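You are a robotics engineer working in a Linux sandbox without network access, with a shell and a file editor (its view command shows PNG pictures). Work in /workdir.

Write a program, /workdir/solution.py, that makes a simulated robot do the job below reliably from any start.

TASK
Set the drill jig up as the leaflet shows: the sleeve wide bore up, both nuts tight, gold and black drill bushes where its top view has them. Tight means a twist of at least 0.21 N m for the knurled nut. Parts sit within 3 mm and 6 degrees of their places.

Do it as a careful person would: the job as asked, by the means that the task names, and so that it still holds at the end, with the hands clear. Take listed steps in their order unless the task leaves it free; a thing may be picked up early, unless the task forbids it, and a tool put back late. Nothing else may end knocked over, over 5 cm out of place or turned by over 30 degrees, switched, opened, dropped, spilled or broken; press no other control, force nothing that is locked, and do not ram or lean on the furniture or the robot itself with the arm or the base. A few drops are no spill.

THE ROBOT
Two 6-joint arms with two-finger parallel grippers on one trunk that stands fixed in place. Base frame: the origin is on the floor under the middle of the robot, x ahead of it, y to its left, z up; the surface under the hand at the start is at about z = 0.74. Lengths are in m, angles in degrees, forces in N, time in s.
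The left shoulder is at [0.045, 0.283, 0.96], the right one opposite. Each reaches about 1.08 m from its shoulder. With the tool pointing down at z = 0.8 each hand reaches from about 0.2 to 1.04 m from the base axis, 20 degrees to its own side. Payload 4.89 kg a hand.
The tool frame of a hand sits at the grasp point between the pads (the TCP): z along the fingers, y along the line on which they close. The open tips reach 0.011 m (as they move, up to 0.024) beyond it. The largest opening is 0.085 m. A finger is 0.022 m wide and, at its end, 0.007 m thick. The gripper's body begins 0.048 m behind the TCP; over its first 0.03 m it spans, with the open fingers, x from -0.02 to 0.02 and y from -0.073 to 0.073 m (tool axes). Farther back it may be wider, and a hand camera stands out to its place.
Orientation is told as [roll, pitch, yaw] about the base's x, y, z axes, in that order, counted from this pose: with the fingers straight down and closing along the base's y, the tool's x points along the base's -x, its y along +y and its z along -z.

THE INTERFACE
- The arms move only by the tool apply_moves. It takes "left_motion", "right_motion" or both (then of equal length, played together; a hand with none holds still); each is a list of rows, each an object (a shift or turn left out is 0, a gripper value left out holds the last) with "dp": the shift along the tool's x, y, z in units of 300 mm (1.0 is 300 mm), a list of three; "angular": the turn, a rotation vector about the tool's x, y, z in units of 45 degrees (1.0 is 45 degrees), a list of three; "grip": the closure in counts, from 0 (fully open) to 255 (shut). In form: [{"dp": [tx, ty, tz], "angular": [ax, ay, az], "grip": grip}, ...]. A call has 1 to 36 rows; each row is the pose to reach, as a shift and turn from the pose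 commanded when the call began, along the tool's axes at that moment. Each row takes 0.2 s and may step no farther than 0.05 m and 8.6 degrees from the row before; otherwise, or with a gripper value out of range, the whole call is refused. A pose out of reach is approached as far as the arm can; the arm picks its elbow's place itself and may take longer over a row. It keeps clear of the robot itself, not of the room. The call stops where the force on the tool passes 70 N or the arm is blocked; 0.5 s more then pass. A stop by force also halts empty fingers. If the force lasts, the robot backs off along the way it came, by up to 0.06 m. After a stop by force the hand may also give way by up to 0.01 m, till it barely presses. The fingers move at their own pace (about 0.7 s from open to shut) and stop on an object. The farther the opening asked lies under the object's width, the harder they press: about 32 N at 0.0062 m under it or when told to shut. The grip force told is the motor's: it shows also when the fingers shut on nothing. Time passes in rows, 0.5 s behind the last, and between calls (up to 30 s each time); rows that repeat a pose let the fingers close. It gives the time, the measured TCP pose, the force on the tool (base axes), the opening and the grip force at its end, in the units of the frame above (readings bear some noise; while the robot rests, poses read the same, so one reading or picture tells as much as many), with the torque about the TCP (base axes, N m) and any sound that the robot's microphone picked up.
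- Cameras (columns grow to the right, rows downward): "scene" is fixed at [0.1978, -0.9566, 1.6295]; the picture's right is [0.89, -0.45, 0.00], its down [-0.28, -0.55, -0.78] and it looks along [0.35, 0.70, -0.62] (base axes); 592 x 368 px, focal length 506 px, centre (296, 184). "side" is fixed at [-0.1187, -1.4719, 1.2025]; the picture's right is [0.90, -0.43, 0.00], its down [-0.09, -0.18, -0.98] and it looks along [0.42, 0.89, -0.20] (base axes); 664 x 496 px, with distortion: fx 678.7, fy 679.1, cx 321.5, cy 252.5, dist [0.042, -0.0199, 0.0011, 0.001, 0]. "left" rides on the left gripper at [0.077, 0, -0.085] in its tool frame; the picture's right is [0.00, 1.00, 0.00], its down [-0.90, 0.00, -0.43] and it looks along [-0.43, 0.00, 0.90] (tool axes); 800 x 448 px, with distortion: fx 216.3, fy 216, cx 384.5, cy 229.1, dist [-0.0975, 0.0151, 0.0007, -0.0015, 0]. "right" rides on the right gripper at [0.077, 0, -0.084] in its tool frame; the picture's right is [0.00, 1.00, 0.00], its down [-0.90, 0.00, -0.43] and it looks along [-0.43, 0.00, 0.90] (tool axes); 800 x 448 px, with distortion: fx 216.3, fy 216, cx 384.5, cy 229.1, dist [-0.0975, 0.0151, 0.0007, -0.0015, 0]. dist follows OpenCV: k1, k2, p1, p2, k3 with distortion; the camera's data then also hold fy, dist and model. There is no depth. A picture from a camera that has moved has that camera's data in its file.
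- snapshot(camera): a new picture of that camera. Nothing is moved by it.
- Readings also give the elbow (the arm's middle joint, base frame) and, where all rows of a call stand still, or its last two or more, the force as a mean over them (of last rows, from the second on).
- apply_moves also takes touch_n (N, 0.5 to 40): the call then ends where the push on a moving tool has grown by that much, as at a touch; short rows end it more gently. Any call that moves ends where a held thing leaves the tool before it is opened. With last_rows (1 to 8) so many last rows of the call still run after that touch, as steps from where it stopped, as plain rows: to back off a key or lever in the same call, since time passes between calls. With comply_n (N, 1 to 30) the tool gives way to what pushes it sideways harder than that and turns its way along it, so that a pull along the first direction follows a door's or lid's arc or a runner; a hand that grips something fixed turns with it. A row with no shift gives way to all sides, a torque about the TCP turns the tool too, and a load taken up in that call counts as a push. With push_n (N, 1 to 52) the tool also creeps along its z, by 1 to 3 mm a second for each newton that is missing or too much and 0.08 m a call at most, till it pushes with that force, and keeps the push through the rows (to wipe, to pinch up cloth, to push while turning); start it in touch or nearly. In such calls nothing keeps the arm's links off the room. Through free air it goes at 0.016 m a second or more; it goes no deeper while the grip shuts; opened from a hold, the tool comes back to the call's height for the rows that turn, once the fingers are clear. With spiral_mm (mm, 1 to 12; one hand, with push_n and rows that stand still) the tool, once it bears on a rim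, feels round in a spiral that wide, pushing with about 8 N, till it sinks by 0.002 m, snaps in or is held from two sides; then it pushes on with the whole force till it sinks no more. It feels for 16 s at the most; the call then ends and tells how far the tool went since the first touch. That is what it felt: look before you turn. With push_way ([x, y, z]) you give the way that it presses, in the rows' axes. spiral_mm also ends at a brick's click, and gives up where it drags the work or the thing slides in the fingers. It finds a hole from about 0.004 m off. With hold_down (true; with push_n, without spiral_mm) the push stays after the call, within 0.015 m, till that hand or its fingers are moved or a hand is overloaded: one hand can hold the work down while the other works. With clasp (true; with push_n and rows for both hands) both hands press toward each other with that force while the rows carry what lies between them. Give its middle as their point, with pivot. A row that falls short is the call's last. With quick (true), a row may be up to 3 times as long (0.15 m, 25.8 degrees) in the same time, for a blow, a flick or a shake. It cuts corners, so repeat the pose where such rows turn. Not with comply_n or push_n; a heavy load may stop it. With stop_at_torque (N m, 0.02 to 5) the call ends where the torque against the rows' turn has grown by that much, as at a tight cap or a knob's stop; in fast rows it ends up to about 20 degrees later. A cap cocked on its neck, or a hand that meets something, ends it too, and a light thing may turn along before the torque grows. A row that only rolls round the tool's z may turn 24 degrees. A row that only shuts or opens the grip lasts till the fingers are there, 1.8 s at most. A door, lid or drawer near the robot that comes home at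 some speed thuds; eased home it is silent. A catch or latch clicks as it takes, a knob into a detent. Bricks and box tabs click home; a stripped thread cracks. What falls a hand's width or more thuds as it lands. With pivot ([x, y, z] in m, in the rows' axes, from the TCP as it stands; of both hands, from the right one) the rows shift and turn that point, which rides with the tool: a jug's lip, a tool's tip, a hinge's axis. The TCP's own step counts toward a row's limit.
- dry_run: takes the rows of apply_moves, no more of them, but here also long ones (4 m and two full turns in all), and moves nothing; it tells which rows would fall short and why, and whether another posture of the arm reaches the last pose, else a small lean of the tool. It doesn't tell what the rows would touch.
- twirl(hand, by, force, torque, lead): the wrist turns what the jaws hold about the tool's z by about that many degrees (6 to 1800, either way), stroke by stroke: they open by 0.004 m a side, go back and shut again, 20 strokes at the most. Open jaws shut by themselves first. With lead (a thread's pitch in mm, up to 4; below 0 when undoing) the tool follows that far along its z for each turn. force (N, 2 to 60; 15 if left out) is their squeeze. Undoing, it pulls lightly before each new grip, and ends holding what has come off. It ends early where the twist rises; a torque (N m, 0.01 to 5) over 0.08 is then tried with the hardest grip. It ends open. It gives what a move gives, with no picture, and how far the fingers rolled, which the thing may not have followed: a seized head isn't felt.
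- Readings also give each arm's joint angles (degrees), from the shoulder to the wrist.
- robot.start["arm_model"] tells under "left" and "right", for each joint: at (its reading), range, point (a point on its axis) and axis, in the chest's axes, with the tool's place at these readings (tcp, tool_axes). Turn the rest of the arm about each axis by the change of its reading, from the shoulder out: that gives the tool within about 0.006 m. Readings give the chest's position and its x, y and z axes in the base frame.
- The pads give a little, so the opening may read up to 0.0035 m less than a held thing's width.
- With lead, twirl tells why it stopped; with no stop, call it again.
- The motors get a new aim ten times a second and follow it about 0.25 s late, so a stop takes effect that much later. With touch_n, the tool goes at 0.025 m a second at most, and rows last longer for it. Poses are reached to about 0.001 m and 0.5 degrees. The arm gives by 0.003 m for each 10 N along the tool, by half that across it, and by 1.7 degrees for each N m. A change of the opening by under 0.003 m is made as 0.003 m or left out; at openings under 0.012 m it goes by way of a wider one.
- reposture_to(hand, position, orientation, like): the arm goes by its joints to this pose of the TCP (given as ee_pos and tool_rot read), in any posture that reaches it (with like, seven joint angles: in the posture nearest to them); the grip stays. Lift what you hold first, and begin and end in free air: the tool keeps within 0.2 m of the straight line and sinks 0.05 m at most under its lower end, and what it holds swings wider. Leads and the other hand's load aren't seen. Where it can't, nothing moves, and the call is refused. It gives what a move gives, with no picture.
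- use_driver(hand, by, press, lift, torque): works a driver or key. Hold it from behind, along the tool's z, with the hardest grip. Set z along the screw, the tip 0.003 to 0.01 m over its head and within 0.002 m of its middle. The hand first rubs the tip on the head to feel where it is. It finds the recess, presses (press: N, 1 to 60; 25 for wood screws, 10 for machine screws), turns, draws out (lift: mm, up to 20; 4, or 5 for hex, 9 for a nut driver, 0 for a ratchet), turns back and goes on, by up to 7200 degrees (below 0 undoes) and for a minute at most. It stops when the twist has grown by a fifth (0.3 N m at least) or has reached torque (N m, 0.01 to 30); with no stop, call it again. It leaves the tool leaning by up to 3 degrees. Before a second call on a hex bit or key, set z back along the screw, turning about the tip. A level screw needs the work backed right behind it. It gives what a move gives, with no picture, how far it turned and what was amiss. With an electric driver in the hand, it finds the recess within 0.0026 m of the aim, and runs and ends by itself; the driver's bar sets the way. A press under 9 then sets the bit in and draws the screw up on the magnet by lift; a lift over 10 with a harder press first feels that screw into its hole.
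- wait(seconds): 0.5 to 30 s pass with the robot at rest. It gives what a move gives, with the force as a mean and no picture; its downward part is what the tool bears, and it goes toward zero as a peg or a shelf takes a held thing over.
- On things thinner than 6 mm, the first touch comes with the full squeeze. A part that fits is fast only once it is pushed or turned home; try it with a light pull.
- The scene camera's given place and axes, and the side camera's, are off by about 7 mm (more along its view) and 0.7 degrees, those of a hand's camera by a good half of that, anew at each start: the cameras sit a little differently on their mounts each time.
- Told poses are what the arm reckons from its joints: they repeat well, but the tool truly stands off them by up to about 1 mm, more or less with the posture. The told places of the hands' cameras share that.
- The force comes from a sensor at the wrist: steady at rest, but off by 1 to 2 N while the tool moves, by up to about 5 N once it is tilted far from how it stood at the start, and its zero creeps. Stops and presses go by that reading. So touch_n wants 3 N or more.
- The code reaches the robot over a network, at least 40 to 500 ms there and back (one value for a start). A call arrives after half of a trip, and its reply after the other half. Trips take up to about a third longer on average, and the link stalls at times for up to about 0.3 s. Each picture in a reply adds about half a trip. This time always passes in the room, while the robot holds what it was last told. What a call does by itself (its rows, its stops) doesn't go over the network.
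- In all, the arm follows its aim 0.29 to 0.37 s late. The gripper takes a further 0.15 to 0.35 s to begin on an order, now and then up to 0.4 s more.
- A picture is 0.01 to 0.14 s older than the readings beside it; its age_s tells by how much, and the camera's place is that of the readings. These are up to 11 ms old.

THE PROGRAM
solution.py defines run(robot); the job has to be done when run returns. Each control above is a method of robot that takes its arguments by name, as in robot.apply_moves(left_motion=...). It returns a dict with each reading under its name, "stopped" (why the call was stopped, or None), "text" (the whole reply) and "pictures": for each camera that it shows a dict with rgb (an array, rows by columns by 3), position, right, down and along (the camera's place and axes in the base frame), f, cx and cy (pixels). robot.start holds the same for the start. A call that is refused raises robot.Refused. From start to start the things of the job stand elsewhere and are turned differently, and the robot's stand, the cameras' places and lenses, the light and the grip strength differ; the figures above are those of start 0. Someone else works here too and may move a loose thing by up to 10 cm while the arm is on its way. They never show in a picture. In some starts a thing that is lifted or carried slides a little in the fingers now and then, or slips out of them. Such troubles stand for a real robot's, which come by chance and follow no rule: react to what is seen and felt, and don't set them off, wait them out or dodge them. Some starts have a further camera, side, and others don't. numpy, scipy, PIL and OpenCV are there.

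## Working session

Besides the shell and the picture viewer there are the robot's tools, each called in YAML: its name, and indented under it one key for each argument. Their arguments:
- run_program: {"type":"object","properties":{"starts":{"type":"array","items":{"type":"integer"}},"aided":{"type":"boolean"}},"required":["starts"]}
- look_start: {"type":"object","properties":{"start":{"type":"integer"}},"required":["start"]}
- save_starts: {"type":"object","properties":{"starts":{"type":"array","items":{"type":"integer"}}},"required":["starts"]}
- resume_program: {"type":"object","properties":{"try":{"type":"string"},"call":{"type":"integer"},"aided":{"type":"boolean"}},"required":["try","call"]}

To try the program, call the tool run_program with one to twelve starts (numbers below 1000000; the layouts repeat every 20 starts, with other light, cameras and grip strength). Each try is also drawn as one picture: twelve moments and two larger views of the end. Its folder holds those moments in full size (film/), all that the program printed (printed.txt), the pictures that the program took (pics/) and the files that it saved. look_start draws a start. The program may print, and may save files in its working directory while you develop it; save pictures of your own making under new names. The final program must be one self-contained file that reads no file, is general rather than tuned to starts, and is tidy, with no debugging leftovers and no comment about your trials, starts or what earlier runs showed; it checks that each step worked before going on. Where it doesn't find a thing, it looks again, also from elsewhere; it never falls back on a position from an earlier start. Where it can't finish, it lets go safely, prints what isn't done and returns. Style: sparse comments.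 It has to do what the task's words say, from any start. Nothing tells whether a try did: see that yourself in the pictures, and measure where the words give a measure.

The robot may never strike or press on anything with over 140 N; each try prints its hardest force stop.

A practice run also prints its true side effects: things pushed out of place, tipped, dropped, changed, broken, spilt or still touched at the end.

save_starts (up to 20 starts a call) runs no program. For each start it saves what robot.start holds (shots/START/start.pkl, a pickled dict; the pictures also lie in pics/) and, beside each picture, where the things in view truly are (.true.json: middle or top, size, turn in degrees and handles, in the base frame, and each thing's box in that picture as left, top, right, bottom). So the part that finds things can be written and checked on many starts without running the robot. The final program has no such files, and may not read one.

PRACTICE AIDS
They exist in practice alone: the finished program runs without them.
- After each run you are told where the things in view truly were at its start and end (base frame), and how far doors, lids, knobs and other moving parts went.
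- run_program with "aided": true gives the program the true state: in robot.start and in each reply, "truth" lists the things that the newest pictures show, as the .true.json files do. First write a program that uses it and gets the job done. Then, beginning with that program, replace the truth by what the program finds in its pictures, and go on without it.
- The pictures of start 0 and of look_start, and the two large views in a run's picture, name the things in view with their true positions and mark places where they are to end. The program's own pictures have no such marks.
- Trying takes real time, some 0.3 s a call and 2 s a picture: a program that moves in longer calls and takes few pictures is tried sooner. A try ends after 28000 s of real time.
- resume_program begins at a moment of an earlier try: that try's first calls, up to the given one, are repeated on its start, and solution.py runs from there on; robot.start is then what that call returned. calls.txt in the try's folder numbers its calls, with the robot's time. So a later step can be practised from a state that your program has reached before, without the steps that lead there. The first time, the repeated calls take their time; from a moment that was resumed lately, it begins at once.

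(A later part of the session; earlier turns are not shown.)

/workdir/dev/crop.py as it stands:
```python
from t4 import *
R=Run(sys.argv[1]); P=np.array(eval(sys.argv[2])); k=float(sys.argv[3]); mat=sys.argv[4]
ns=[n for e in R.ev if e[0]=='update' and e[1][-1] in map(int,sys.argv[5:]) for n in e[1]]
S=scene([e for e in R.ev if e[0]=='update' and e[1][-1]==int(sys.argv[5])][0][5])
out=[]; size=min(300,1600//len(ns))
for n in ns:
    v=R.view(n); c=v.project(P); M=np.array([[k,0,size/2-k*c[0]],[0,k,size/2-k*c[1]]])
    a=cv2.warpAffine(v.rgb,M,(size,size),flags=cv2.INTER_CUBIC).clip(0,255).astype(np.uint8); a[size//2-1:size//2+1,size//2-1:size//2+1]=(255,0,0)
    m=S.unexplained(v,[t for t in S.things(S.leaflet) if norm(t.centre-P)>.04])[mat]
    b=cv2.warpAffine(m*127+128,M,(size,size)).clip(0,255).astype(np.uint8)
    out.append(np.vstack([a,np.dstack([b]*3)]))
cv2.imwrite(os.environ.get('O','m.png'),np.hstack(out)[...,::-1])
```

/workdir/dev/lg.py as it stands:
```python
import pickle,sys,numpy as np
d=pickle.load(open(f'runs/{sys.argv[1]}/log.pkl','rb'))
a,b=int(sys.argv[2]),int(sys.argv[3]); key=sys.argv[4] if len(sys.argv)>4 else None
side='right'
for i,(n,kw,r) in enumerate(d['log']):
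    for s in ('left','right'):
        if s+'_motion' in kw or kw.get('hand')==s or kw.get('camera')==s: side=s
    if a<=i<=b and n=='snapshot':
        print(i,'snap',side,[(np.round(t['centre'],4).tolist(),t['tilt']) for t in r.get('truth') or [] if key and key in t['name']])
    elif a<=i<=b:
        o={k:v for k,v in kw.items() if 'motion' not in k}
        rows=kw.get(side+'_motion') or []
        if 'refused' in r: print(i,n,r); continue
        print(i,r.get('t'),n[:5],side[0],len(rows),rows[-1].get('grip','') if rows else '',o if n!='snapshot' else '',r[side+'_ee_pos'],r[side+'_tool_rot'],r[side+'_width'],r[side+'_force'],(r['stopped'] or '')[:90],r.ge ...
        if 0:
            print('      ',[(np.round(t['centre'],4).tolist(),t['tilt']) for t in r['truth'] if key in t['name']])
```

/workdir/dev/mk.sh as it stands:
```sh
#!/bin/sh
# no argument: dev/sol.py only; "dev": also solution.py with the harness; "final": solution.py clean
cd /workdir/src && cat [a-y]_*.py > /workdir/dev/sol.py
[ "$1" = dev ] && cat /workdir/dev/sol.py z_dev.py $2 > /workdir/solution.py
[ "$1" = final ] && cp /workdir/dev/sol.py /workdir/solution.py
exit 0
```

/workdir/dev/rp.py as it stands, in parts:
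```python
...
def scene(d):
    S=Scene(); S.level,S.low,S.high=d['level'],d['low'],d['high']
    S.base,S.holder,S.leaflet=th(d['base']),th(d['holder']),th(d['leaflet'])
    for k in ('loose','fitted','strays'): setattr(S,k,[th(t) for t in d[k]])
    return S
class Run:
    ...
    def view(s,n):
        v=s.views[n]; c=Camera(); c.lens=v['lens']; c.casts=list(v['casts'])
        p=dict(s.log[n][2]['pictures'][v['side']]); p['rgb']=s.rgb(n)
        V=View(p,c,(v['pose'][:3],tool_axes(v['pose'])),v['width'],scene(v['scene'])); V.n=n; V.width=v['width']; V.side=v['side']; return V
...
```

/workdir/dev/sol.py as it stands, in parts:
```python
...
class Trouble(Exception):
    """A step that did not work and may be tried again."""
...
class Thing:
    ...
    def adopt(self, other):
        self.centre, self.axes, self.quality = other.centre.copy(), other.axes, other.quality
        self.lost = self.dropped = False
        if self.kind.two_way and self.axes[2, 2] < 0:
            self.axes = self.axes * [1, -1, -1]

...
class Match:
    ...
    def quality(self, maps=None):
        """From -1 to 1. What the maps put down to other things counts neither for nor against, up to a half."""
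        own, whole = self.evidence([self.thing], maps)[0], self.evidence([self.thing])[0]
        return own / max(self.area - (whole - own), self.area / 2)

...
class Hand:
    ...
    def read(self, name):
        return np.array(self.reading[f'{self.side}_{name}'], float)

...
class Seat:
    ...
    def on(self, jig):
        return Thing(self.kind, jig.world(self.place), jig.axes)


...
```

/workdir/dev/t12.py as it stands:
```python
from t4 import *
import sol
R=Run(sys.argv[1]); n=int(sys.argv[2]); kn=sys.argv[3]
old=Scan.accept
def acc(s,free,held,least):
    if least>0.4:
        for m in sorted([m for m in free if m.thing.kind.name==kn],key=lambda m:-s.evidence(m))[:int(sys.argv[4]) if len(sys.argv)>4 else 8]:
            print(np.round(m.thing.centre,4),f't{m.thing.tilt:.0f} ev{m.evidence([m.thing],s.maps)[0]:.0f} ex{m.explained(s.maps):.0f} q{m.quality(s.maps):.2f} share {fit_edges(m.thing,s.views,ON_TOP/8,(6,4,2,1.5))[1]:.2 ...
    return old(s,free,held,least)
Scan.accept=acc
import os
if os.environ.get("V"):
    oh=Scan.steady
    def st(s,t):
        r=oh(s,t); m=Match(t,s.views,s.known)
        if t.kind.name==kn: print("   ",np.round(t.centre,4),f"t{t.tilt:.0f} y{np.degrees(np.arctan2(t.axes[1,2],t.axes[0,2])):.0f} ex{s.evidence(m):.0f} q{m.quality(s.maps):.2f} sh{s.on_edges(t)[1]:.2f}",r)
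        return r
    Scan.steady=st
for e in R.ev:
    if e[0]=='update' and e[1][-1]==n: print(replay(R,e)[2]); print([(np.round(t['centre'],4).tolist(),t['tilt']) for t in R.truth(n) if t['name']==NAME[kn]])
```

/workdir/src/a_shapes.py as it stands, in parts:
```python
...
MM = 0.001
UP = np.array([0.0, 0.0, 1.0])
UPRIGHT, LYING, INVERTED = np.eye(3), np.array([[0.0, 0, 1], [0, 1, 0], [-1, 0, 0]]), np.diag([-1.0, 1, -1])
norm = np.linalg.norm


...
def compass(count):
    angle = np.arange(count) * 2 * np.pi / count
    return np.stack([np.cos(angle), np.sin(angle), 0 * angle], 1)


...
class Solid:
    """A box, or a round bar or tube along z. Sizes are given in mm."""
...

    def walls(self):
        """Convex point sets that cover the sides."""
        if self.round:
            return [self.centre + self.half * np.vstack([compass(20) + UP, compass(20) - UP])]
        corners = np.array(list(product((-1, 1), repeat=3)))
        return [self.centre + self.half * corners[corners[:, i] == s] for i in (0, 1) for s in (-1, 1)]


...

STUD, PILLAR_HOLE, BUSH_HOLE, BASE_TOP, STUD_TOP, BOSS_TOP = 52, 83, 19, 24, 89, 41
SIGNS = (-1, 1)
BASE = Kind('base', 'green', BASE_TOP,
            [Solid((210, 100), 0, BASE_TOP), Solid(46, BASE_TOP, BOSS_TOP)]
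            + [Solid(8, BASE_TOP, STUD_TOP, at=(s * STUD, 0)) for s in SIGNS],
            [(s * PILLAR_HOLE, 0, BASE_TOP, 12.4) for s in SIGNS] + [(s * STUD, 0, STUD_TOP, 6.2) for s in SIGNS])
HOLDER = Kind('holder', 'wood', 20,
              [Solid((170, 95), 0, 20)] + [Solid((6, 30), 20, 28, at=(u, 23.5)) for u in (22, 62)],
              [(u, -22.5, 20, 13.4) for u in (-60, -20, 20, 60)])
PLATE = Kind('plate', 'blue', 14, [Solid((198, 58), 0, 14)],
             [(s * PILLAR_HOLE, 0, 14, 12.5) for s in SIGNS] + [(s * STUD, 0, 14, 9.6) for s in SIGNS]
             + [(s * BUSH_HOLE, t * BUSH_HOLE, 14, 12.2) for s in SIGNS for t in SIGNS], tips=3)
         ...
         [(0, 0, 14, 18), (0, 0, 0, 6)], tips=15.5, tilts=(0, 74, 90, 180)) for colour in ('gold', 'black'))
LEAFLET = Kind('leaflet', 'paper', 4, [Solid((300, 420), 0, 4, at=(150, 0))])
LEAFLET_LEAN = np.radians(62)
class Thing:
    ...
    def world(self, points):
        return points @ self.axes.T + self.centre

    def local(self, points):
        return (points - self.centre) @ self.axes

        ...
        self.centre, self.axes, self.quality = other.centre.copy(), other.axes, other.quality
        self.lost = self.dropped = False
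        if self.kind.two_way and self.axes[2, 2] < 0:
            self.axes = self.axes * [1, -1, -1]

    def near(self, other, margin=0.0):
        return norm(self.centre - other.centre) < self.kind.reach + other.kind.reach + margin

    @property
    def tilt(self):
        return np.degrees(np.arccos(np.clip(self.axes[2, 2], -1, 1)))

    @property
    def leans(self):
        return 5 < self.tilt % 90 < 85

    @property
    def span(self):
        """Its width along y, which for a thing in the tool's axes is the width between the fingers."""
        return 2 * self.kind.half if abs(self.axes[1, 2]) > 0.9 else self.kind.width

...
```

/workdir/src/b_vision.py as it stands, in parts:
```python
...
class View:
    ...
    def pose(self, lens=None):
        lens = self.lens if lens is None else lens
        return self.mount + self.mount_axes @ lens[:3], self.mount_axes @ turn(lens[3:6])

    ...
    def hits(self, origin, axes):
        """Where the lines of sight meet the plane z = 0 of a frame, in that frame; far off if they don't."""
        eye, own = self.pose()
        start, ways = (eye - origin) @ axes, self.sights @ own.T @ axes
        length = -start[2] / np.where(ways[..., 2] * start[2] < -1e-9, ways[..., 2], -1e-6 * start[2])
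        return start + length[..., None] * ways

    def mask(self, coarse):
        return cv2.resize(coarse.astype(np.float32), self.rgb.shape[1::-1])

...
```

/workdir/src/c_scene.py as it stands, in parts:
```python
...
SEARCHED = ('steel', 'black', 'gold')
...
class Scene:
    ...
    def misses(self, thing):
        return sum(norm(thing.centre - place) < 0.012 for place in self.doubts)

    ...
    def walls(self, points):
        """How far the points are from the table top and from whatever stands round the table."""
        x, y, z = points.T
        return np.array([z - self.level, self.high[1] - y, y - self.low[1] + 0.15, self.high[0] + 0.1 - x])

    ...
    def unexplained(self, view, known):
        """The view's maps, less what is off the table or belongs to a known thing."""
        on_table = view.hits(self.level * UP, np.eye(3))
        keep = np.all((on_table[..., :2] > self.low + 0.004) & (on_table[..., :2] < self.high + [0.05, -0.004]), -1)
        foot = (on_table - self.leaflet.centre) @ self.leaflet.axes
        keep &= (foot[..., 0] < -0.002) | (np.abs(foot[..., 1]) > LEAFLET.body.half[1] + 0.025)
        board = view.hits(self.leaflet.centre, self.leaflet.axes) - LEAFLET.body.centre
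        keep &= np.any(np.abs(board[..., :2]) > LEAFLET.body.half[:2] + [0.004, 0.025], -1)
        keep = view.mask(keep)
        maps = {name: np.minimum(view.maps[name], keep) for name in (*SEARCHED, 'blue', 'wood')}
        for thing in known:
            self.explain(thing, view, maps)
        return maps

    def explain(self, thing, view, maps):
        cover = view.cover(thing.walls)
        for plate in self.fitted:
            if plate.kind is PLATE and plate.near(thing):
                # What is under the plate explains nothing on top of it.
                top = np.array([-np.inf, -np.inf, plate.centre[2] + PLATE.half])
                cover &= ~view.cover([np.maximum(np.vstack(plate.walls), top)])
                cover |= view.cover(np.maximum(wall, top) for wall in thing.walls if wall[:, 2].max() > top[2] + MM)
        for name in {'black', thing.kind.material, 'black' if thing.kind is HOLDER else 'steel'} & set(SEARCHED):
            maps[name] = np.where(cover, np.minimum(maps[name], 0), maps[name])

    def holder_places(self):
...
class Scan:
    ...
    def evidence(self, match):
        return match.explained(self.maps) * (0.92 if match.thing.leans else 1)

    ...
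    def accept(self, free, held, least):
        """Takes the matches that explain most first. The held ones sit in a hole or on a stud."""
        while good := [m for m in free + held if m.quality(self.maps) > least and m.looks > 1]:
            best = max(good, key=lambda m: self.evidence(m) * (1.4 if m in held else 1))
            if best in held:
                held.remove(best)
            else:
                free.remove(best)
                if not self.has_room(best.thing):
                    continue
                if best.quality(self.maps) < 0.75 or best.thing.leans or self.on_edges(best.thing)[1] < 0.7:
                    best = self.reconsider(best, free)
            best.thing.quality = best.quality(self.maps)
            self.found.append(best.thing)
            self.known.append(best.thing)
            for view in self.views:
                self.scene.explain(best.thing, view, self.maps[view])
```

```bash
cd /workdir; cat src/f_job.py
```

```text
# ---------------------------------------------------------------- the job

PLATE_FOOT, PLATE_TOP, NUT_FOOT, THREAD_START = 59, 73, 77, 85
THREAD_PITCH, RUN_DOWN = 1.25, (THREAD_START - NUT_FOOT) * MM
SNUG, TIGHT, FIRM = 0.12, 0.23, 0.33  # twists, N m


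class Job:
    def __init__(self, robot):
        self.robot, self.scene = robot, Scene()
        self.hands = [Hand(robot, side, self.scene) for side in ('right', 'left')]
        self.planner = Planner(self.scene)
        self.seats = [Seat(SLEEVE, 0, 0, BASE_TOP, BOSS_TOP)]
        self.seats += [Seat(PILLAR, s * PILLAR_HOLE, 0, 8, BASE_TOP) for s in SIGNS]
        self.seats += [Seat(SPACER, s * STUD, 0, BASE_TOP, STUD_TOP) for s in SIGNS]
        self.seats += [Seat(PLATE, 0, 0, PLATE_FOOT, STUD_TOP)]
        self.seats += [Seat(WASHER, s * STUD, 0, PLATE_TOP, STUD_TOP) for s in SIGNS]
        self.seats += [Seat(NUT, s * STUD, 0, THREAD_START, STUD_TOP) for s in SIGNS]

    def use(self, hand):
        for other in self.hands:
            if other is not hand:
                other.park()
        return hand

    def hands_for(self, point):
        """Both hands, the better placed one first."""
        return sorted(self.hands, key=lambda hand: -hand.outward * point[1] - 0.05 * (not hand.parked))

    def attempt(self, step, tries):
        """Repeats a step until it has gone through and returned something."""
        for number in range(tries):
            try:
                if result := step(number):
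                    return result
            except (Trouble, self.robot.Refused) as trouble:
                print(f'Trying again: {trouble}.')
                self.recover()
        raise Unfinished('a step failed again and again')

    def recover(self):
        for hand in self.hands:
            for _ in range(3):
                try:
                    hand.refresh()
                    if hand.part:
                        self.set_down(hand, self.planner.put_aside(hand))
                    hand.back_off()
                    break
                except (Trouble, self.robot.Refused) as trouble:
                    print(f'Also: {trouble}.')

    # ------------------------------------------------------------ looking

    def views(self, hand, eyes, count=None):
        """Pictures from those of these places of the camera, each with the hand's yaw, that there is room for."""
        self.use(hand)
        views = (hand.view_from(hand.aim([x, y, self.scene.level + height], yaw)) for x, y, height, yaw in eyes)
        return list(islice(filter(None, views), count))

    def find_jig(self, number):
        scene, views = self.scene, []
        for hand in self.hands[::-1]:
            views += self.views(hand, [(0.45 + 0.06 * number * (-1) ** number, hand.outward * y, 0.53, 0)
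                                       for y in (0.24, 0.08)])
        scene.base = scene.find_base(views)
        scene.survey_room(views)
        return True

    def gauge(self, hand, number):
        """Measures the jig's base, and with it the hand's camera, by sight and touch. Returns the wider views."""
        scene = self.scene
        x, y, _ = scene.base.centre
        height, hand.camera.lens[:] = 0.205 + 0.015 * number, 0
        close = self.views(hand, [(x, y + 0.03, height, -90), (x - 0.07, y, height, 0), (x, y - 0.03, height, 90)])
        if len(close) < 2:
            raise Trouble("the jig's base can't be seen from near by")
        base, spread = scene.find_base(close) if number else scene.base, [0.01, 0.01, 0, 0, 0, 0.05]
        base, share = fit_edges(base, close, spread, (24, 18, 13, 9, 6, 4, 2, 1.5), calibrate=True)
        if share < 0.75 - 0.1 * number:
            raise Trouble("the jig's base is not clear")
        boss = base.world((BOSS_TOP * MM - BASE.half) * UP)
        base.centre[2] += hand.feel(boss, base.axes, 0.015) - boss[2]
        wide = self.sweep(hand, number)
        hand.jig, _ = fit_edges(base, close + wide, spread, (5, 3, 2, 1.5), calibrate=True)
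        scene.base = Thing(BASE, np.mean([other.jig.centre for other in self.hands if other.jig], 0), base.axes)
        scene.level = scene.base.centre[2] - BASE.half
        return wide

    def sweep(self, hand, number):
        """Pictures of this hand's half of the table."""
        x, y, _ = self.scene.base.centre
        dx, dy, yaw = ((0, 0, 0), (0.05, 0.06, 25), (-0.04, -0.05, -25))[number % 3]
        places = ((0.09, 0.09), (-0.15, 0.09), (-0.15, 0.32), (0.09, 0.32))
        return self.views(hand, [(x + u + dx, y + hand.outward * (v + dy), 0.28, yaw) for u, v in places])

    def open_seats(self):
        """Where a part might be in place already."""
        seats = [seat for seat in self.seats if not seat.part]
        kinds = (GOLD_BUSH, BLACK_BUSH) if seats[0].kind in (GOLD_BUSH, BLACK_BUSH) else (seats[0].kind,)
        return [Thing(kind, seat.on(self.scene.base).centre - depth * UP, UPRIGHT)
                for seat in seats if seat.kind in kinds
                for kind in kinds for depth in ((0, RUN_DOWN) if kind is NUT else (0,))]

    def survey(self, number, views=None):
        hands = sorted(self.hands, key=lambda hand: hand.parked)
        views = views or [view for hand in hands for view in self.sweep(hand, number)]
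        self.scene.update(views, self.scene.low, self.scene.high, self.open_seats())

    def search(self, number):
        """Sweeps the table up to twice more, from elsewhere, while something hasn't been seen."""
        if number > 1 or not any(thing.lost for thing in (self.scene.holder, *self.scene.loose)):
            return True
        return self.survey(number + 1)

    def read_leaflet(self, number):
        leaflet = self.scene.leaflet
        target = leaflet.world(np.array([0.07 + 0.07 * (number // 3), (-0.08, 0.08, 0)[number % 3], 0]))
        hand = self.use(self.hands_for(target)[0])
        yaw = np.degrees(np.arctan2(-leaflet.axes[0, 1], leaflet.axes[1, 1]))
        away = turn(np.radians(yaw) * UP) @ [-0.75, 0, 0.66]
        view = hand.view_from(hand.aim(target + 0.2 * away, yaw, -25))
        if not view:
            raise Trouble("the leaflet can't be seen from near by")
        return self.scene.read_bushes(view)

    def prepare(self):
        scene, views = self.scene, []
        self.attempt(self.find_jig, 4)
        for hand in self.hands:
            views += self.attempt(partial(self.gauge, hand), 4)
        with suppress(Trouble):
            scene.survey_room(views)
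        for (ahead, left), kind in sorted(self.attempt(self.read_leaflet, 9).items()):
            self.seats.append(Seat(kind, left * BUSH_HOLE, -ahead * BUSH_HOLE, PLATE_FOOT, PLATE_TOP))
        scene.holder, *scene.loose = (unseen(kind) for kind in (HOLDER, *(seat.kind for seat in self.seats)))
        self.survey(0, views)
        self.attempt(self.search, 3)

    def close_views(self, point, number, count=2):
        hand = self.hands_for(point)[0]
        yaw = (0, 30, -30, 60, -60)[number % 5]
        height = max(0.2, self.scene.floor(point) - self.scene.level + 0.17)
        offsets = ((-0.035, 0.07), (-0.035, -0.07), (-0.12, 0), (-0.1, -0.15), (0.03, -0.17), (-0.16, -0.08))
        places = [(point + turn(np.radians(yaw) * UP) @ [ahead, out * hand.outward, 0])[:2] for ahead, out in offsets]
        places[:2] = sorted(places[:2], key=lambda place: norm(place - hand.pose[:2]))
        views = self.views(hand, [(*place, height, yaw) for place in places], count)
        if len(views) < 2:
            raise Trouble('there is no room for a close look')
        return views

    def locate(self, seat, number):
        """The loose part for this seat, seen just now from near by."""
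        scene, surveys = self.scene, 0
        goal, parts = seat.on(scene.base).centre, [part for part in scene.loose if part.kind is seat.kind]
        for part in parts:
            if not part.lost and scene.misses(part) > 1:
                part.lost = True
                self.survey(number)
        for look in range(number, number + 10):
            part = min(parts, key=lambda p: (p.lost and not p.dropped, not p.dropped, norm(p.centre - goal)))
            if not part.lost or part.dropped:
                point, dropped, part.dropped = part.centre, part.dropped, False
                views = self.close_views(point, look, 3 if dropped or part.tilt > 5 else 2)
                scene.update(views, point[:2] - 0.12, point[:2] + 0.12, self.open_seats())
                if part.lost and dropped:
                    self.survey(look)
                elif not part.lost and norm((part.centre - point)[:2]) < 0.04:
                    return part
            elif surveys < 5:
                surveys += 1
                self.survey(number + surveys)
            else:
                raise Unfinished(f'a {seat.kind.name} is not to be found')
        raise Trouble(f'the {seat.kind.name} is not clear from near by')

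    def sighted(self, part, view):
        """The part where this picture shows it, if that is about where it is expected."""
        others = [other for other in self.scene.things(part) if other.near(part, 0.05)]
        match = Match(part, [view], others)
        fit, share = fit_edges(part, [view], ON_TOP, (4, 2, 1.5), others)
        on_edges = norm(fit.centre - part.centre) < 0.004 and share > 0.5
        if part.tilt > 10 and part.kind is not PLATE:
            best = match.climb(moves_of(part, False))
            return part if on_edges or best.quality() > 0.2 and norm(best.thing.centre - part.centre) < 0.007 else None
        quality = match.quality()
        if on_edges and quality > 0:
            return fit
        return part if quality > 0.55 else None

    # ------------------------------------------------------------ handling

    def pick(self, plan, part):
        hand = self.use(plan.hand)
        self.planner.failed.append(plan.pick)
        hover = drawn_back(plan.pick, 0.045)
        hand.travel(hover, plan.opening)
        hand.settle(hover, MM)
        seen = self.sighted(part, hand.look())
        if not seen:
            raise Trouble(f'the {part.kind.name} is no longer where it was')
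        axes = seen.axes @ part.axes.T if part.kind is PLATE else np.eye(3)
        pose = tool_pose(seen.centre + axes @ (plan.pick[:3] - part.centre), axes @ tool_axes(plan.pick))
        hand.settle(drawn_back(pose, 0.035))
        if hand.move(drawn_back(pose, 0.004), pose, step=(0.004, 0.001), touch_n=6):
            if norm((hand.pose - pose)[:3]) > 0.003:
                raise Trouble(f'a finger met something beside the {part.kind.name}')
            hand.move(drawn_back(hand.pose, MM))
        hand.set_fingers(255)
        if not -0.004 < hand.width - plan.hold.span < 0.003:
            hand.set_fingers(closure(max(plan.opening, hand.width + 0.005)))
            raise Trouble(f'the fingers did not close on the {part.kind.name}')
        centre = (seen.centre - hand.pose[:3]) @ tool_axes(hand.pose)
        hand.part, hand.hold, part.lost = part, Thing(part.kind, centre * [1, 0, 1], plan.hold.axes), True
        if hand.move(shifted(hand.pose, 0.02 * UP), step=0.005, touch_n=25):
            self.release(hand)
            raise Trouble(f'the {part.kind.name} is caught')
        self.planner.failed.pop()

    def release(self, hand):
        part, hand.part = hand.part, None
        part.adopt(hand.carried(hand.pose))
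        hand.set_fingers(closure(hand.hold.span + 0.007))
        hand.go(drawn_back(hand.pose, 0.012), drawn_back(hand.pose, 0.045), step=(0.004, 0.02))

    def set_down(self, hand, target):
        part, pose = hand.part, holding(hand.hold, target)
        hand.travel(shifted(pose, (0.02 + hand.headroom) * UP))
        hand.move(shifted(pose, 0.006 * UP), shifted(pose, -0.003 * UP), step=(0.002, 0.001), touch_n=4)
        hand.move(shifted(hand.pose, 0.5 * MM * UP))
        self.release(hand)
        part.adopt(target)

    def check_hold(self, hand):
        """Looks whether the plate has slid or swung in the fingers."""
        view, held, axes = hand.look(), hand.carried(hand.pose), tool_axes(hand.pose)
        fit, share = fit_edges(held, [view], IN_FINGERS, (12, 8, 5, 3, 2, 1.5), frame=axes)
        if share > 0.55 and norm(fit.skin - held.skin, axis=1).max() > 0.002:
            hand.hold = Thing(PLATE, (fit.centre - hand.pose[:3]) @ axes, axes.T @ fit.axes)
        if fit.tilt > 5 if share > 0.55 else Match(held, [view], ()).quality() < 0.6:
            raise Trouble('the plate has slid in the fingers')

    def insert(self, hand, target, depth):
        """Brings the part in the hand down into its seat."""
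        hand.travel(shifted(holding(hand.hold, target), (depth + 0.018 + hand.headroom) * UP))
        if target.kind is PLATE:
            self.check_hold(hand)
        pose = holding(hand.hold, target)
        hand.settle(shifted(pose, (depth + 0.008) * UP))
        heights = sorted({depth + 0.003, max(depth - 0.004, 0.003), 0.003, -0.002}, reverse=True)
        steps = [0.001 if height < 0 or depth - 0.005 < height < depth else 0.003 for height in heights]
        hand.move(*(shifted(pose, height * UP) for height in heights), step=steps, touch_n=4 if depth < 0.01 else 8)
        entered, sunk = max(0.0025, min(0.008, depth - 0.006)), np.inf
        for width in (3, 5):
            short = hand.pose[2] - pose[2]
            if short < 0.0025 or short < entered and sunk < 0.002:
                break
            hand.move(hand.pose, hand.pose, hand.pose, push_n=12, spiral_mm=width,
                      push_way=(-UP @ tool_axes(hand.pose)).tolist())
            sunk = pose[2] + short - hand.pose[2]
        if hand.pose[2] - pose[2] > entered or norm((hand.pose - pose)[:2]) > 0.0065:
            raise Trouble(f'the {target.kind.name} did not go in')

    def drag_out(self, part):
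        """Draws a part that leaves the fingers no room into the open, under the fingertips."""
        hand, pose, shift = self.planner.drag(self.hands_for(part.centre), part)
        self.use(hand).travel(drawn_back(pose, 0.04), 0.007)
        part.dropped = True
        hand.move(drawn_back(pose, 0.008), drawn_back(pose, -0.004), step=(0.004, 0.001), touch_n=4)
        hand.move(shifted(hand.pose, shift), step=0.003, push_n=5)
        hand.go(drawn_back(hand.pose, 0.04), step=0.01)

    def feel_top(self, hand, seat):
        """How far the part in this seat stands above where it should end."""
        top = seat.on(self.use(hand).jig).centre + (seat.kind.half - RUN_DOWN * (seat.kind is NUT)) * UP
        proud = hand.feel(top, hand.jig.axes, 0.016) - top[2]
        if proud < -0.0025:
            raise Trouble(f'the {seat.kind.name} is not in its seat')
        return proud

    def reach_round_nut(self, hand, seat, proud):
        hand.hold = next(holds(NUT, [0]))[1]
        pose = holding(hand.hold, Thing(NUT, seat.on(hand.jig).centre + (proud - RUN_DOWN) * UP, UPRIGHT))
        self.use(hand).travel(drawn_back(pose, 0.03), NUT.width + 0.012)
        hand.settle(drawn_back(pose, 0.025))
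        if hand.move(pose, step=0.003, touch_n=6):
            raise Trouble('a finger met something beside the nut')

    def pull_tight(self, hand):
        """Turns the nut on with the hardest grip, till it is firm or the fingers slip. Tells whether it is tight."""
        hand.go(np.r_[hand.pose[:3], 0, 0, np.clip(hand.pose[5], 0, 90)])
        zero, twists = hand.read('torque')[2], []
        hand.set_fingers(255)
        if abs(hand.width - NUT.width) > 0.004:
            hand.set_fingers(closure(NUT.width + 0.012))
            raise Trouble('the fingers did not close on the nut')
        while len(twists) < 28 and max(twists, default=0) < zero + FIRM:
            hand.go(hand.pose - [0, 0, 0, 0, 0, 2.5])
            twists.append(hand.read('torque')[2])
        hand.set_fingers(closure(NUT.width + 0.012))
        twist = max(twists) - (zero + hand.read('torque')[2]) / 2
        print(f'The nut took a twist of {twist:.2f} N m.')
        return twist > TIGHT

    def twist(self, hand, snug=False):
        """Runs the nut between the fingers down, unless it is snug already, and tightens it."""
        hand.part = None
        for _ in range(7):
            if snug and self.pull_tight(hand):
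                return hand.go(shifted(hand.pose, 0.04 * UP), step=0.01)
            snug = hand.note(self.robot.twirl(hand=hand.side, by=1080, torque=SNUG, lead=THREAD_PITCH))
        raise Trouble('the nut does not get tight')

    def undo(self, hand, nut):
        for _ in range(3):
            hand.note(self.robot.twirl(hand=hand.side, by=-1080, force=40, lead=-THREAD_PITCH))
            if abs(hand.width - NUT.width) < 0.004:
                hand.part, nut.lost = nut, True
                return

    def tighten(self, hand, seat, nut):
        """Runs a nut down and feels whether it has come all the way; one that has jammed is taken off again."""
        nut.adopt(seat.on(self.scene.base))
        nut.dropped = True
        if not hand.part:
            self.reach_round_nut(hand, seat, self.feel_top(hand, seat))
        self.twist(hand)
        proud = self.feel_top(hand, seat)
        if proud > 0.0025:
            self.reach_round_nut(hand, seat, proud)
            self.undo(hand, nut)
            raise Trouble(f'the nut jammed {proud / MM:.0f} mm too high')
        nut.centre[2] -= RUN_DOWN
        for other in self.seats:
            if other.kind is NUT and other.part:
                self.reach_round_nut(hand, other, 0)
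                self.twist(hand, snug=True)
        nut.dropped = False

    def confirm(self, hand, seat, part, look):
        """Makes sure that the part is in its seat: by its edges or, failing that, by touch."""
        part.adopt(seat.on(hand.jig))
        seen = self.sighted(part, hand.look()) if look else part
        part.lost = part.dropped = True
        doubtful = seen is part and seat.kind in (PILLAR, GOLD_BUSH, BLACK_BUSH)
        if not seen or doubtful and self.feel_top(hand, seat) > 0.0025:
            raise Trouble(f'the {seat.kind.name} is not in its seat')
        part.adopt(seat.on(self.scene.base))

    def fill(self, seat, number):
        """One step toward having a part in this seat. True once it is there."""
        part = self.locate(seat, number)
        offset = part.centre - seat.on(self.scene.base).centre
        hand = self.hands_for(part.centre)[0]
        away = norm(offset[:2]) > 0.004 or not -0.01 < offset[2] < 0.004 or part.tilt > 5
        if away:
            self.scene.doubts.append(part.centre)
            plan = self.planner.plan(self.hands_for(part.centre), part, seat)
            if not plan:
                return self.drag_out(part)
            hand = plan.hand
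            self.pick(plan, part)
            self.scene.doubts.pop()
            if not plan.seated:
                return self.set_down(hand, plan.target)
            self.insert(hand, plan.target, seat.depth)
        if seat.kind is NUT:
            self.tighten(hand, seat, part)
        else:
            if away:
                self.release(hand)
            self.confirm(hand, seat, part, look=away)
        self.scene.loose.remove(part)
        self.scene.fitted.append(part)
        seat.part = part
        return True

    def look_over(self, number):
        """A last look from above. A seat whose nut or bush doesn't show counts as open again."""
        scene = self.scene
        views = self.close_views(scene.base.centre, number)
        for seat in self.seats:
            if seat.kind in (NUT, GOLD_BUSH, BLACK_BUSH) and not any(self.sighted(seat.part, view) for view in views):
                print(f'A {seat.kind.name} does not show in its seat.')
                scene.fitted.remove(seat.part)
                scene.loose.append(seat.part)
                seat.part.dropped, seat.part = True, None
        return True

    def run(self):
        self.prepare()
        for _ in range(2):
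            for seat in self.seats:
                if not seat.part:
                    self.attempt(partial(self.fill, seat), 20)
            self.attempt(self.look_over, 3)
            if all(seat.part for seat in self.seats):
                return
        raise Unfinished("the last look doesn't show every part in its seat")


def run(robot):
    job = Job(robot)
    try:
        job.run()
    except Unfinished as reason:
        left = [seat.kind.name for seat in job.seats if not seat.part]
        print(f'Not done, because {reason}. Still to fit: {", ".join(left)}.')
    with suppress(Unfinished):
        job.recover()
    for hand in job.hands:
        with suppress(Trouble, robot.Refused):
            hand.park()
```

```bash
cd /workdir; cat src/z_dev.py; cat dev/sab.py; cat dev/t10.py; cat dev/sm.sh; ls runs
```

```text
# ================================================================ development harness
import pickle, traceback, time as _time
LOG, EV, VIEWS, NOTES = [], [], {}, []
_NAME = {'sleeve': 'undrilled steel sleeve', 'pillar': 'guide pillar', 'spacer': 'spacer', 'washer': 'thick washer', 'nut': 'knurled nut',
         'gold bush': 'drill bush', 'black bush': 'drill bush', 'holder': 'jig parts holder', 'plate': 'jig plate'}


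class Spy:
    def __init__(s, robot):
        s.r, s.start, s.Refused, s.t = robot, robot.start, robot.Refused, 0
        LOG.append(('start', {}, s.strip(robot.start)))

    def strip(s, rep):
        rep = dict(rep)
        rep['pictures'] = {k: {a: b for a, b in p.items() if a != 'rgb'} for k, p in (rep.get('pictures') or {}).items()}
        return rep

    def __getattr__(s, name):
        def call(**kw):
            try:
                rep = getattr(s.r, name)(**kw)
            except s.Refused as e:
                LOG.append((name, kw, {'refused': str(e)}))
                raise
            LOG.append((name, kw, s.strip(rep)))
            s.t = rep.get('t', s.t)
            return rep
        return call


def _t(th):
    return th and (th.kind.name, th.centre.copy(), th.axes.copy(), th.lost, th.dropped, th.quality)


def _scene(S):
    return dict(level=S.level, low=S.low, high=S.high, base=_t(S.base), holder=_t(S.holder), leaflet=_t(S.leaflet),
                **{k: [_t(t) for t in getattr(S, k)] for k in ('loose', 'fitted', 'strays')})


def _note(*a):
    t = [e[2]['t'] for e in LOG if 't' in e[2]][-1]
    NOTES.append(f'#{len(LOG) - 1} {t:.0f}s ' + ' '.join(str(np.round(x, 1).tolist()) if isinstance(x, (np.ndarray, float)) else str(x) for x in a))


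def _off(th):
    truth = [e[2]['truth'] for e in LOG if e[0] == 'snapshot' and e[2].get('truth') is not None][-1:]
    c = [t for t in (truth[0] if truth else []) if t['name'] == _NAME[th.kind.name]]
    if not c:
        return ''
    t = min(c, key=lambda t: norm(th.centre - t['centre']))
    return f"err{np.round((th.centre - t['centre']) * 1e3, 1).tolist()} tilt{th.tilt:.0f}/{t['tilt']}"


def _wrap(cls, name):
    def deco(f):
        old = getattr(cls, name)
        setattr(cls, name, lambda *a, **k: f(old, *a, **k))
        return f
    return deco


@_wrap(Hand, 'look')
def _(old, h):
    casts = list(h.camera.casts)
    v = old(h)
    v.n = len(LOG) - 1
    VIEWS[v.n] = dict(side=h.side, pose=h.pose, width=h.width, lens=h.camera.lens, casts=casts, scene=_scene(h.scene))
    return v


@_wrap(Hand, 'feel')
def _(old, h, p, *a):
    z = old(h, p, *a)
    _note('feel', h.side, (z - p[2]) * 1e3)
    return z


@_wrap(Scene, 'update')
def _(old, S, views, low, high, places=()):
    before, t0 = _scene(S), _time.process_time()
    old(S, views, low, high, places)
    EV.append(('update', [v.n for v in views], low, high, [_t(p) for p in places], before, _scene(S)))
    ch = [f'{p.kind.name} ' + ('LOST' if p.lost else f'{np.round(p.centre, 3).tolist()} t{p.tilt:.0f} q{p.quality:.2f}')
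          for p, b in zip([S.holder] + S.loose, [before['holder']] + before['loose'])
          if p.lost != b[3] or (p.lost and len(views) > 3) or (not p.lost and norm(p.centre - b[1]) > 0.004)]
    _note('update', len(views), f'{_time.process_time() - t0:.1f}s', '; '.join(ch), *(f'STRAY {p.kind.name} {np.round(p.centre, 3).tolist()}' for p in S.strays))


@_wrap(Planner, 'plan')
def _(old, P, hands, part, seat):
    p = old(P, hands, part, seat)
    if not p:
        return _note('!! DRAG', part.kind.name, _off(part))
    _note('PLAN', part.kind.name, f'q{part.quality:.2f}', _off(part), p.hand.side, p.hold.centre * 1e3, p.pick[3:], holding(p.hold, p.target)[3:], 'seat' if p.seated else f'table t{p.target.tilt:.0f}')
    return p


@_wrap(Job, 'sighted')
def _(old, J, thing, view, *a):
    r = old(J, thing, view, *a)
    EV.append(('sighted', view.n, _t(thing), _t(r), _scene(J.scene)))
    _note(' sighted', thing.kind.name, *(['NO'] if not r else ['same' if r is thing else (r.centre - thing.centre) * 1e3]), _off(r or thing))
    return r


@_wrap(Job, 'check_hold')
def _(old, J, hand):
    before, n = hand.carried(hand.pose), len(LOG)
    try:
        old(J, hand)
    finally:
        EV.append(('hold', [k for k in VIEWS if k >= n], _t(before), _t(hand.hold), _scene(J.scene)))
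    _note(' hold', _off(before), (hand.carried(hand.pose).centre - before.centre) * 1e3)


@_wrap(Job, 'insert')
def _(old, J, hand, target, depth):
    n = len(LOG)
    try:
        return old(J, hand, target, depth)
    finally:
        pose = holding(hand.hold, target)
        _note(' insert', *[('spiral' if 'spiral_mm' in kw else 'touch' if r['stopped'] else 'down') + str(np.round((r[hand.side + '_ee_pos'] - pose[:3]) * 1e3, 1).tolist())
                           for name, kw, r in LOG[n:] if ('touch_n' in kw or 'push_n' in kw) and 'stopped' in r])


@_wrap(Job, 'undo')
@_wrap(Job, 'twist')
def _(old, J, hand, *a, **k):
    n = len(LOG)
    try:
        return old(J, hand, *a, **k)
    finally:
        _note(' twirl', *[(r.get('fingers rolled'), r[hand.side + '_ee_pos'][2], (r['stopped'] or '')[-40:]) for name, kw, r in LOG[n:] if name == 'twirl' and 'stopped' in r])


@_wrap(Job, 'pull_tight')
def _(old, J, hand):
    n = len(LOG)
    try:
        return old(J, hand)
    finally:
        _note(' pull', LOG[n + 1][2][hand.side + '_grasp_force'], *[round(100 * r[hand.side + '_torque'][2]) for name, kw, r in LOG[n:]])


_run, _print = run, print


def print(*a):
    _note('!!', *a)
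    _print(NOTES[-1])


def run(robot):
    try:
        _run(Spy(robot))
    except Exception:
        print(traceback.format_exc()[-900:])
    finally:
        _note('end')
        _print(NOTES[-1])
        open('notes.txt', 'w').write('\n'.join(NOTES) + '\n')
        pickle.dump(dict(log=LOG, ev=EV, views=VIEWS), open('log.pkl', 'wb'))


_done, _rng = {}, []


@_wrap(Hand, 'go')
def _(old, h, *way, **k):
    if not _rng:
        _rng.append(np.random.default_rng(int(abs(h.robot.start['right_ee_pos'][0]) * 1e4) + SEED))
    rng = _rng[0]
    if h.part and len(way) > 3 and id(h.part) not in _done:
        _done[id(h.part)] = 1
        if rng.random() < CHANCE.get(h.part.kind.name, 0.6):
            way = way[:rng.integers(1, len(way) - 1)]
            old(h, *way, **k)
            _note('SAB', h.part.kind.name, h.carried(h.pose).centre * 1e3)
            h.robot.apply_moves(**{h.side + '_motion': [{'grip': closure(h.part.kind.width + 0.004)}]})
            h.note(h.robot.apply_moves(**{h.side + '_motion': [{'grip': 255}]}))
            return
    return old(h, *way, **k)


@_wrap(Planner, 'plan')
def _(old, P, hands, part, seat):
    if _rng and (id(part), 0) not in _done and part.kind not in (PLATE,) and (part.tilt > 5 or part.kind not in (PILLAR, WASHER)):
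        _done[id(part), 0] = 1
        if _rng[0].random() < (0.3 if part.tilt > 5 else 0.08):
            return _note('!! FORCED DRAG', part.kind.name, _off(part))
    return old(P, hands, part, seat)


SEED, CHANCE = 2, {'plate': 0.5}
from t4 import *
for name in sys.argv[1:]:
    name,*rng=name.split(':'); a,b=map(int,rng) if rng else (0,9999)
    R=Run(name); t0=time.time(); n=0
    for e in R.ev:
        if e[0]=='update' and a<=e[1][-1]<=b:
            S,vs,o=replay(R,e,bool(rng)); n+=1
            if o: print(name,e[1][-1],len(vs),o[:260])
    print(name,n,f'{time.time()-t0:.0f}s')
#!/bin/sh
for d in "$@"; do echo "== $d"; grep -E "!!|spiral| NO |STRAY|LOST|table t|same|twirl| hold| pull|SAB" $d/notes.txt | grep -v "update 8.*holder \[" | sed 's/ sighted//; s/t the wrist rose to the torque asked for/OK/' | cut -c1-${W:-170}; done
002_start0
003_start0
004_start0
005_start0
006_start12
006_start13
006_start15
006_start16
006_start17
006_start6
007_start0
007_start1
007_start14
007_start15
008_start10
008_start11
008_start12
008_start17
008_start2
008_start3
008_start4
008_start5
008_start6
008_start7
008_start8
008_start9
009_start4
010_start10
010_start2
010_start6
010_start8
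010_start9
011_start9
012_start11
012_start12
012_start13
012_start16
012_start18
013_start12
013_start13
013_start16
013_start19
014_start102
014_start104
014_start106
014_start113
014_start119
```

```bash
cd /workdir; cp -r src src_bak2; python3 - <<'E'
import re
def sub(f, a, b):
    s=open(f).read(); assert s.count(a)==1,(f,a,s.count(a)); open(f,'w').write(s.replace(a,b))
sub('src/a_shapes.py','''    def walls(self):
        """Convex point sets that cover the sides."""
        if self.round:
            return [self.centre + self.half * np.vstack([compass(20) + UP, compass(20) - UP])]
        corners = np.array(list(product((-1, 1), repeat=3)))
        return [self.centre + self.half * corners[corners[:, i] == s] for i in (0, 1) for s in (-1, 1)]
''','''    def walls(self, eye):
        """Convex point sets that cover the sides that show from this point."""
        if self.round:
            return [self.centre + self.half * np.vstack([compass(20) + UP, compass(20) - UP])]
        return [self.centre + self.half * CORNERS[CORNERS[:, i] == side] for i in (0, 1) for side in SIGNS
                if side * (eye - self.centre)[i] > self.half[i]]
''')
sub('src/a_shapes.py','''norm = np.linalg.norm
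''','''SIGNS = (-1, 1)
CORNERS = np.array(list(product(SIGNS, repeat=3)))
norm = np.linalg.norm
''')
sub('src/a_shapes.py','''24, 89, 41
SIGNS = (-1, 1)
''','''24, 89, 41
''')
sub('src/a_shapes.py',"[Solid((300, 420), 0, 4, at=(150, 0))])","[Solid((300, 420), -190, 4, at=(150, 0))])  # the board with its stand")
sub('src/a_shapes.py','''
    @property
    def walls(self):
        return [self.world(wall) for solid in self.kind.solids for wall in solid.walls()]
''','')
sub('src/b_vision.py','''    def mask(self, coarse):
''','''    def passes(self, thing, margin, points):
        """Which lines of sight keep this far from a thing's box on the way to their points."""
        start, ends = (thing.local(at) - thing.kind.body.centre for at in (self.pose()[0], points))
        bounds = np.array([(side * (thing.kind.body.half + margin) - start) / (ends - start + 1e-12) for side in SIGNS])
        return np.maximum(bounds.min(0).max(-1), 0) > np.minimum(bounds.max(0).min(-1), 1)

    def mask(self, coarse):
''')
sub('src/c_scene.py','''        foot = (on_table - self.leaflet.centre) @ self.leaflet.axes
        keep &= (foot[..., 0] < -0.002) | (np.abs(foot[..., 1]) > LEAFLET.body.half[1] + 0.025)
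        board = view.hits(self.leaflet.centre, self.leaflet.axes) - LEAFLET.body.centre
        keep &= np.any(np.abs(board[..., :2]) > LEAFLET.body.half[:2] + [0.004, 0.025], -1)
        keep = view.mask(keep)
''','''        keep = view.mask(keep & view.passes(self.leaflet, [0.004, 0.025, 0.002], on_table + self.level * UP))
''')
sub('src/c_scene.py','''        cover = view.cover(thing.walls)
        for plate in self.fitted:
            if plate.kind is PLATE and plate.near(thing):
                # What is under the plate explains nothing on top of it.
                top = np.array([-np.inf, -np.inf, plate.centre[2] + PLATE.half])
                cover &= ~view.cover([np.maximum(np.vstack(plate.walls), top)])
                cover |= view.cover(np.maximum(wall, top) for wall in thing.walls if wall[:, 2].max() > top[2] + MM)
        for name in {'black', thing.kind.material, 'black' if thing.kind is HOLDER else 'steel'} & set(SEARCHED):
            maps[name] = np.where(cover, np.minimum(maps[name], 0), maps[name])
''','''        """Takes a thing's round solids out of the maps, and the shaded sides of its boxes."""
        eye = thing.local(view.pose()[0])
        for name in {'black', 'steel', thing.kind.material} & set(SEARCHED):
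            walls = [thing.world(wall) for solid in thing.kind.solids if solid.round or name == 'black'
                     for wall in solid.walls(eye)]
            cover = view.cover(walls)
            for plate in self.fitted:
                if plate.kind is PLATE and plate.near(thing):
                    # What is under the plate explains nothing on top of it.
                    top = np.array([-np.inf, -np.inf, plate.centre[2] + PLATE.half])
                    cover &= ~view.cover([plate.world(PLATE.body.half * np.maximum(CORNERS, [-1, -1, 1]))])
                    cover |= view.cover(np.maximum(wall, top) for wall in walls if wall[:, 2].max() > top[2] + MM)
            maps[name] = np.where(cover, np.minimum(maps[name], 0), maps[name])
''')
sub('src/c_scene.py','self.high[0] + 0.1 - x]','self.high[0] + 0.06 - x]')
sub('src/c_scene.py','''(1.4 if m in held else 1))''','''(1.4 * 0.6 ** self.scene.misses(m.thing)
                                                               if m in held else 1))''')
E
grep -n "walls" src/*.py dev/t4.py dev/t12.py dev/crop.py dev/rp.py; cat dev/t4.py; grep -n -E "^#(1[89][0-9]|20[0-9]) " runs/014_start106/notes.txt | cut -c1-220
```

```text
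src/a_shapes.py:79:    def walls(self, eye):
src/c_scene.py:40:    def walls(self, points):
src/c_scene.py:125:            walls = [thing.world(wall) for solid in thing.kind.solids if solid.round or name == 'black'
src/c_scene.py:126:                     for wall in solid.walls(eye)]
src/c_scene.py:127:            cover = view.cover(walls)
src/c_scene.py:133:                    cover |= view.cover(np.maximum(wall, top) for wall in walls if wall[:, 2].max() > top[2] + MM)
src/d_arm.py:168:        """The hand's least distance from each solid nearby, from the table and from the walls."""
src/d_arm.py:172:        gaps = list(self.scene.walls(points).min(1))
src/d_arm.py:187:            gaps = [self.scene.walls(links)] + [thing.distance(links) for thing in self.scene.things()]
from t3 import *
import time
def replay(R,e,show=True):
    _,ns,low,high,places,before,after=e
    S=scene(before); vs=[R.view(n) for n in ns]; t0=time.time()
    S.update(vs,low,high,[th(p) for p in places])
    truth=[t for n in ns for t in R.truth(n)]
    o=''
    for p in S.loose:
        c=[t for t in truth if t['name']==NAME[p.kind.name]]
        if p.lost: o+=f' | {p.kind.name} LOST'; continue
        if not np.all((p.centre[:2]>low)&(p.centre[:2]<high)): continue
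        t=min(c,key=lambda t:norm(p.centre-t['centre'])) if c else None
        if not t: o+=f' | {p.kind.name} ?'; continue
        err=norm(p.centre-t['centre'])*1e3; dt=abs(p.tilt-t['tilt']); dt=min(dt,abs(180-dt)) if not p.kind.two_way else min(dt,abs(180-p.tilt-t['tilt']))
        if show or err>2.5 or abs(p.tilt-t['tilt'])>8 and not(p.kind.two_way and dt<8): o+=f' | {p.kind.name} {err:.1f}mm t{p.tilt:.0f}/{t["tilt"]} q{p.quality:.2f}'
    o+=''.join(f' STRAY {p.kind.name} {np.round(p.centre,3)}' for p in S.strays)
    return S,vs,o
if __name__=='__main__':
    R=Run(sys.argv[1]); a,b=int(sys.argv[2]),int(sys.argv[3])
    for e in R.ev:
        if e[0]=='update' and a<=e[1][-1]<=b:
            S,vs,o=replay(R,e,len(sys.argv)>4)
            if o: print(e[1][-1],len(vs),o)
32:#181 446s  insert down[0.4, -0.2, 0.4]
33:#184 450s  sighted pillar [0.2, -0.2, 0.0] err[-0.1, -0.9, -0.2] tilt0/0
34:#189 463s update 2 3.2s 
35:#189 463s PLAN pillar q0.69 err[285.9, -198.3, 4.1] tilt0/90 right [-9.1, 0.0, 25.1] [0.0, 50.0, -75.0] [0.0, 50.0, -0.0] seat
36:#193 480s  sighted pillar NO err[285.9, -198.3, 4.1] tilt0/90
37:#193 480s !! Trying again: the pillar is no longer where it was.
38:#197 490s !! Trying again: the right arm did not get there: stopped in row 5 (right hand): the arm was blocked; the commanded pose is now the measured one.
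39:#202 498s !! Trying again: there is no room for a close look.
```

```bash
cd /workdir; python3 - <<'E'
def sub(f, a, b):
    s=open(f).read(); assert s.count(a)==1,(f,a,s.count(a)); open(f,'w').write(s.replace(a,b))
sub('src/c_scene.py','''        while good := [m for m in free + held if m.quality(self.maps) > least and m.looks > 1]:
            best = max(good, key=lambda m: self.evidence(m) * (1.4 * 0.6 ** self.scene.misses(m.thing)
                                                               if m in held else 1))
''','''        bonus = {match: 1.4 * 0.6 ** self.scene.misses(match.thing) for match in held}
        while good := [m for m in free + held if m.quality(self.maps) > least and m.looks > 1]:
            best = max(good, key=lambda m: self.evidence(m) * bonus.get(m, 1))
''')
sub('src/f_job.py','''        part.lost = part.dropped = True
        doubtful''','''        part.lost = part.dropped = True
        self.scene.doubts.append(part.centre)
        doubtful''')
sub('src/f_job.py','''            raise Trouble(f'the {seat.kind.name} is not in its seat')
        part.adopt(seat.on(self.scene.base))
''','''            raise Trouble(f'the {seat.kind.name} is not in its seat')
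        self.scene.doubts.pop()
        part.adopt(seat.on(self.scene.base))
''')
E
dev/mk.sh; cat dev/t3.py | head -60; python3 dev/lg.py 014_start106 190 200 | cut -c1-330
```

```text
from rp import *
NAME={'sleeve': 'undrilled steel sleeve', 'pillar': 'guide pillar', 'spacer': 'spacer', 'washer': 'thick washer', 'nut': 'knurled nut','gold bush': 'drill bush', 'black bush': 'drill bush', 'holder': 'jig parts holder', 'plate': 'jig plate'}
def true(R,n,T):
    c=[t for t in R.truth(n) if t['name']==NAME[T.kind.name]]
    return min(c,key=lambda t:norm(T.centre-t['centre'])) if c else None
if __name__=='__main__':
  out={}
  for name in sys.argv[1:]:
    R=Run(name)
    for e in R.ev:
        if e[0]!='hold': continue
        n=e[1][0]; T=th(e[2]); v=R.view(n); A=v.tool[1]; t=true(R,n,T)
        sp=[.002,0,.005,0,.04,0] if T.kind is not PLATE else [.006,0,.006,0,.1,0]
        sp=np.array(sp); sp[1]=.0007
        fit,share=fit_edges(T,[v],sp,(8,5,3,2,1.5),frame=A)
        q=Match(T,[v],[]).quality(); q2=Match(fit,[v],[]).quality()
        out.setdefault(T.kind.name,[]).append(f'{name[4:]:8s}{n:4d} share{share:.2f} q{q:.2f}>{q2:.2f} fit{np.round((fit.centre-T.centre)@A*1e3,1)} tilt{fit.tilt:.1f}  true{np.round((t["centre"]-T.centre)@A*1e3,1)} {t["tilt"]}')
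  for k in out: print(k); print('\n'.join(out[k]))
190 474.1 apply r 1  {} [0.6796, -0.1597, 0.9214] [0.0, 0.1, 0.2] 0.0852 [-0.1, -0.7, -0.3]   
191 478.8 apply r 18 180 {} [0.7741, -0.2878, 0.827] [0.3, 49.8, -75.1] 0.0247 [1.8, 0.0, -3.0]   
192 480.2 apply r 2  {} [0.7738, -0.2865, 0.8261] [-0.3, 50.1, -75.1] 0.0247 [2.2, 0.1, -2.9]   
193 snap right []
194 482.8 wait r 0  {'seconds': 1} [0.7739, -0.2865, 0.8261] [-0.2, 50.1, -75.1] 0.0247 [2.2, -0.2, -2.8]   
195 485.8 apply r 5  {'touch_n': 15} [0.7842, -0.3235, 0.8582] [-0.2, 50.1, -75.0] 0.0247 [1.7, 0.6, -3.1]   
196 487.6 wait r 0  {'seconds': 1} [0.7842, -0.3237, 0.8581] [-0.3, 50.1, -75.1] 0.0247 [2.0, 0.8, -3.3]   
197 489.5 apply r 20 0 {} [0.7621, -0.2859, 0.8832] [0.3, 41.0, -56.0] 0.0852 [2.0, 0.0, -2.1] stopped in row 5 (right hand): the arm was blocked; the commanded pose is now the measured  
198 491.4 wait r 0  {'seconds': 1} [0.7621, -0.2861, 0.8832] [0.3, 41.0, -56.1] 0.0852 [2.2, 0.2, -2.2]   
199 493.8 apply r 6  {'touch_n': 15} [0.7488, -0.2887, 0.887] [-0.6, 41.6, -56.5] 0.0852 [2.2, 0.1, -2.2] stopped in row 3 (right hand): the arm was blocked (hand on something outside); the comman  
200 495.7 wait r 0  {'seconds': 1} [0.7487, -0.2886, 0.8873] [-0.6, 41.6, -56.5] 0.0852 [2.4, 0.1, -2.2]   
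```

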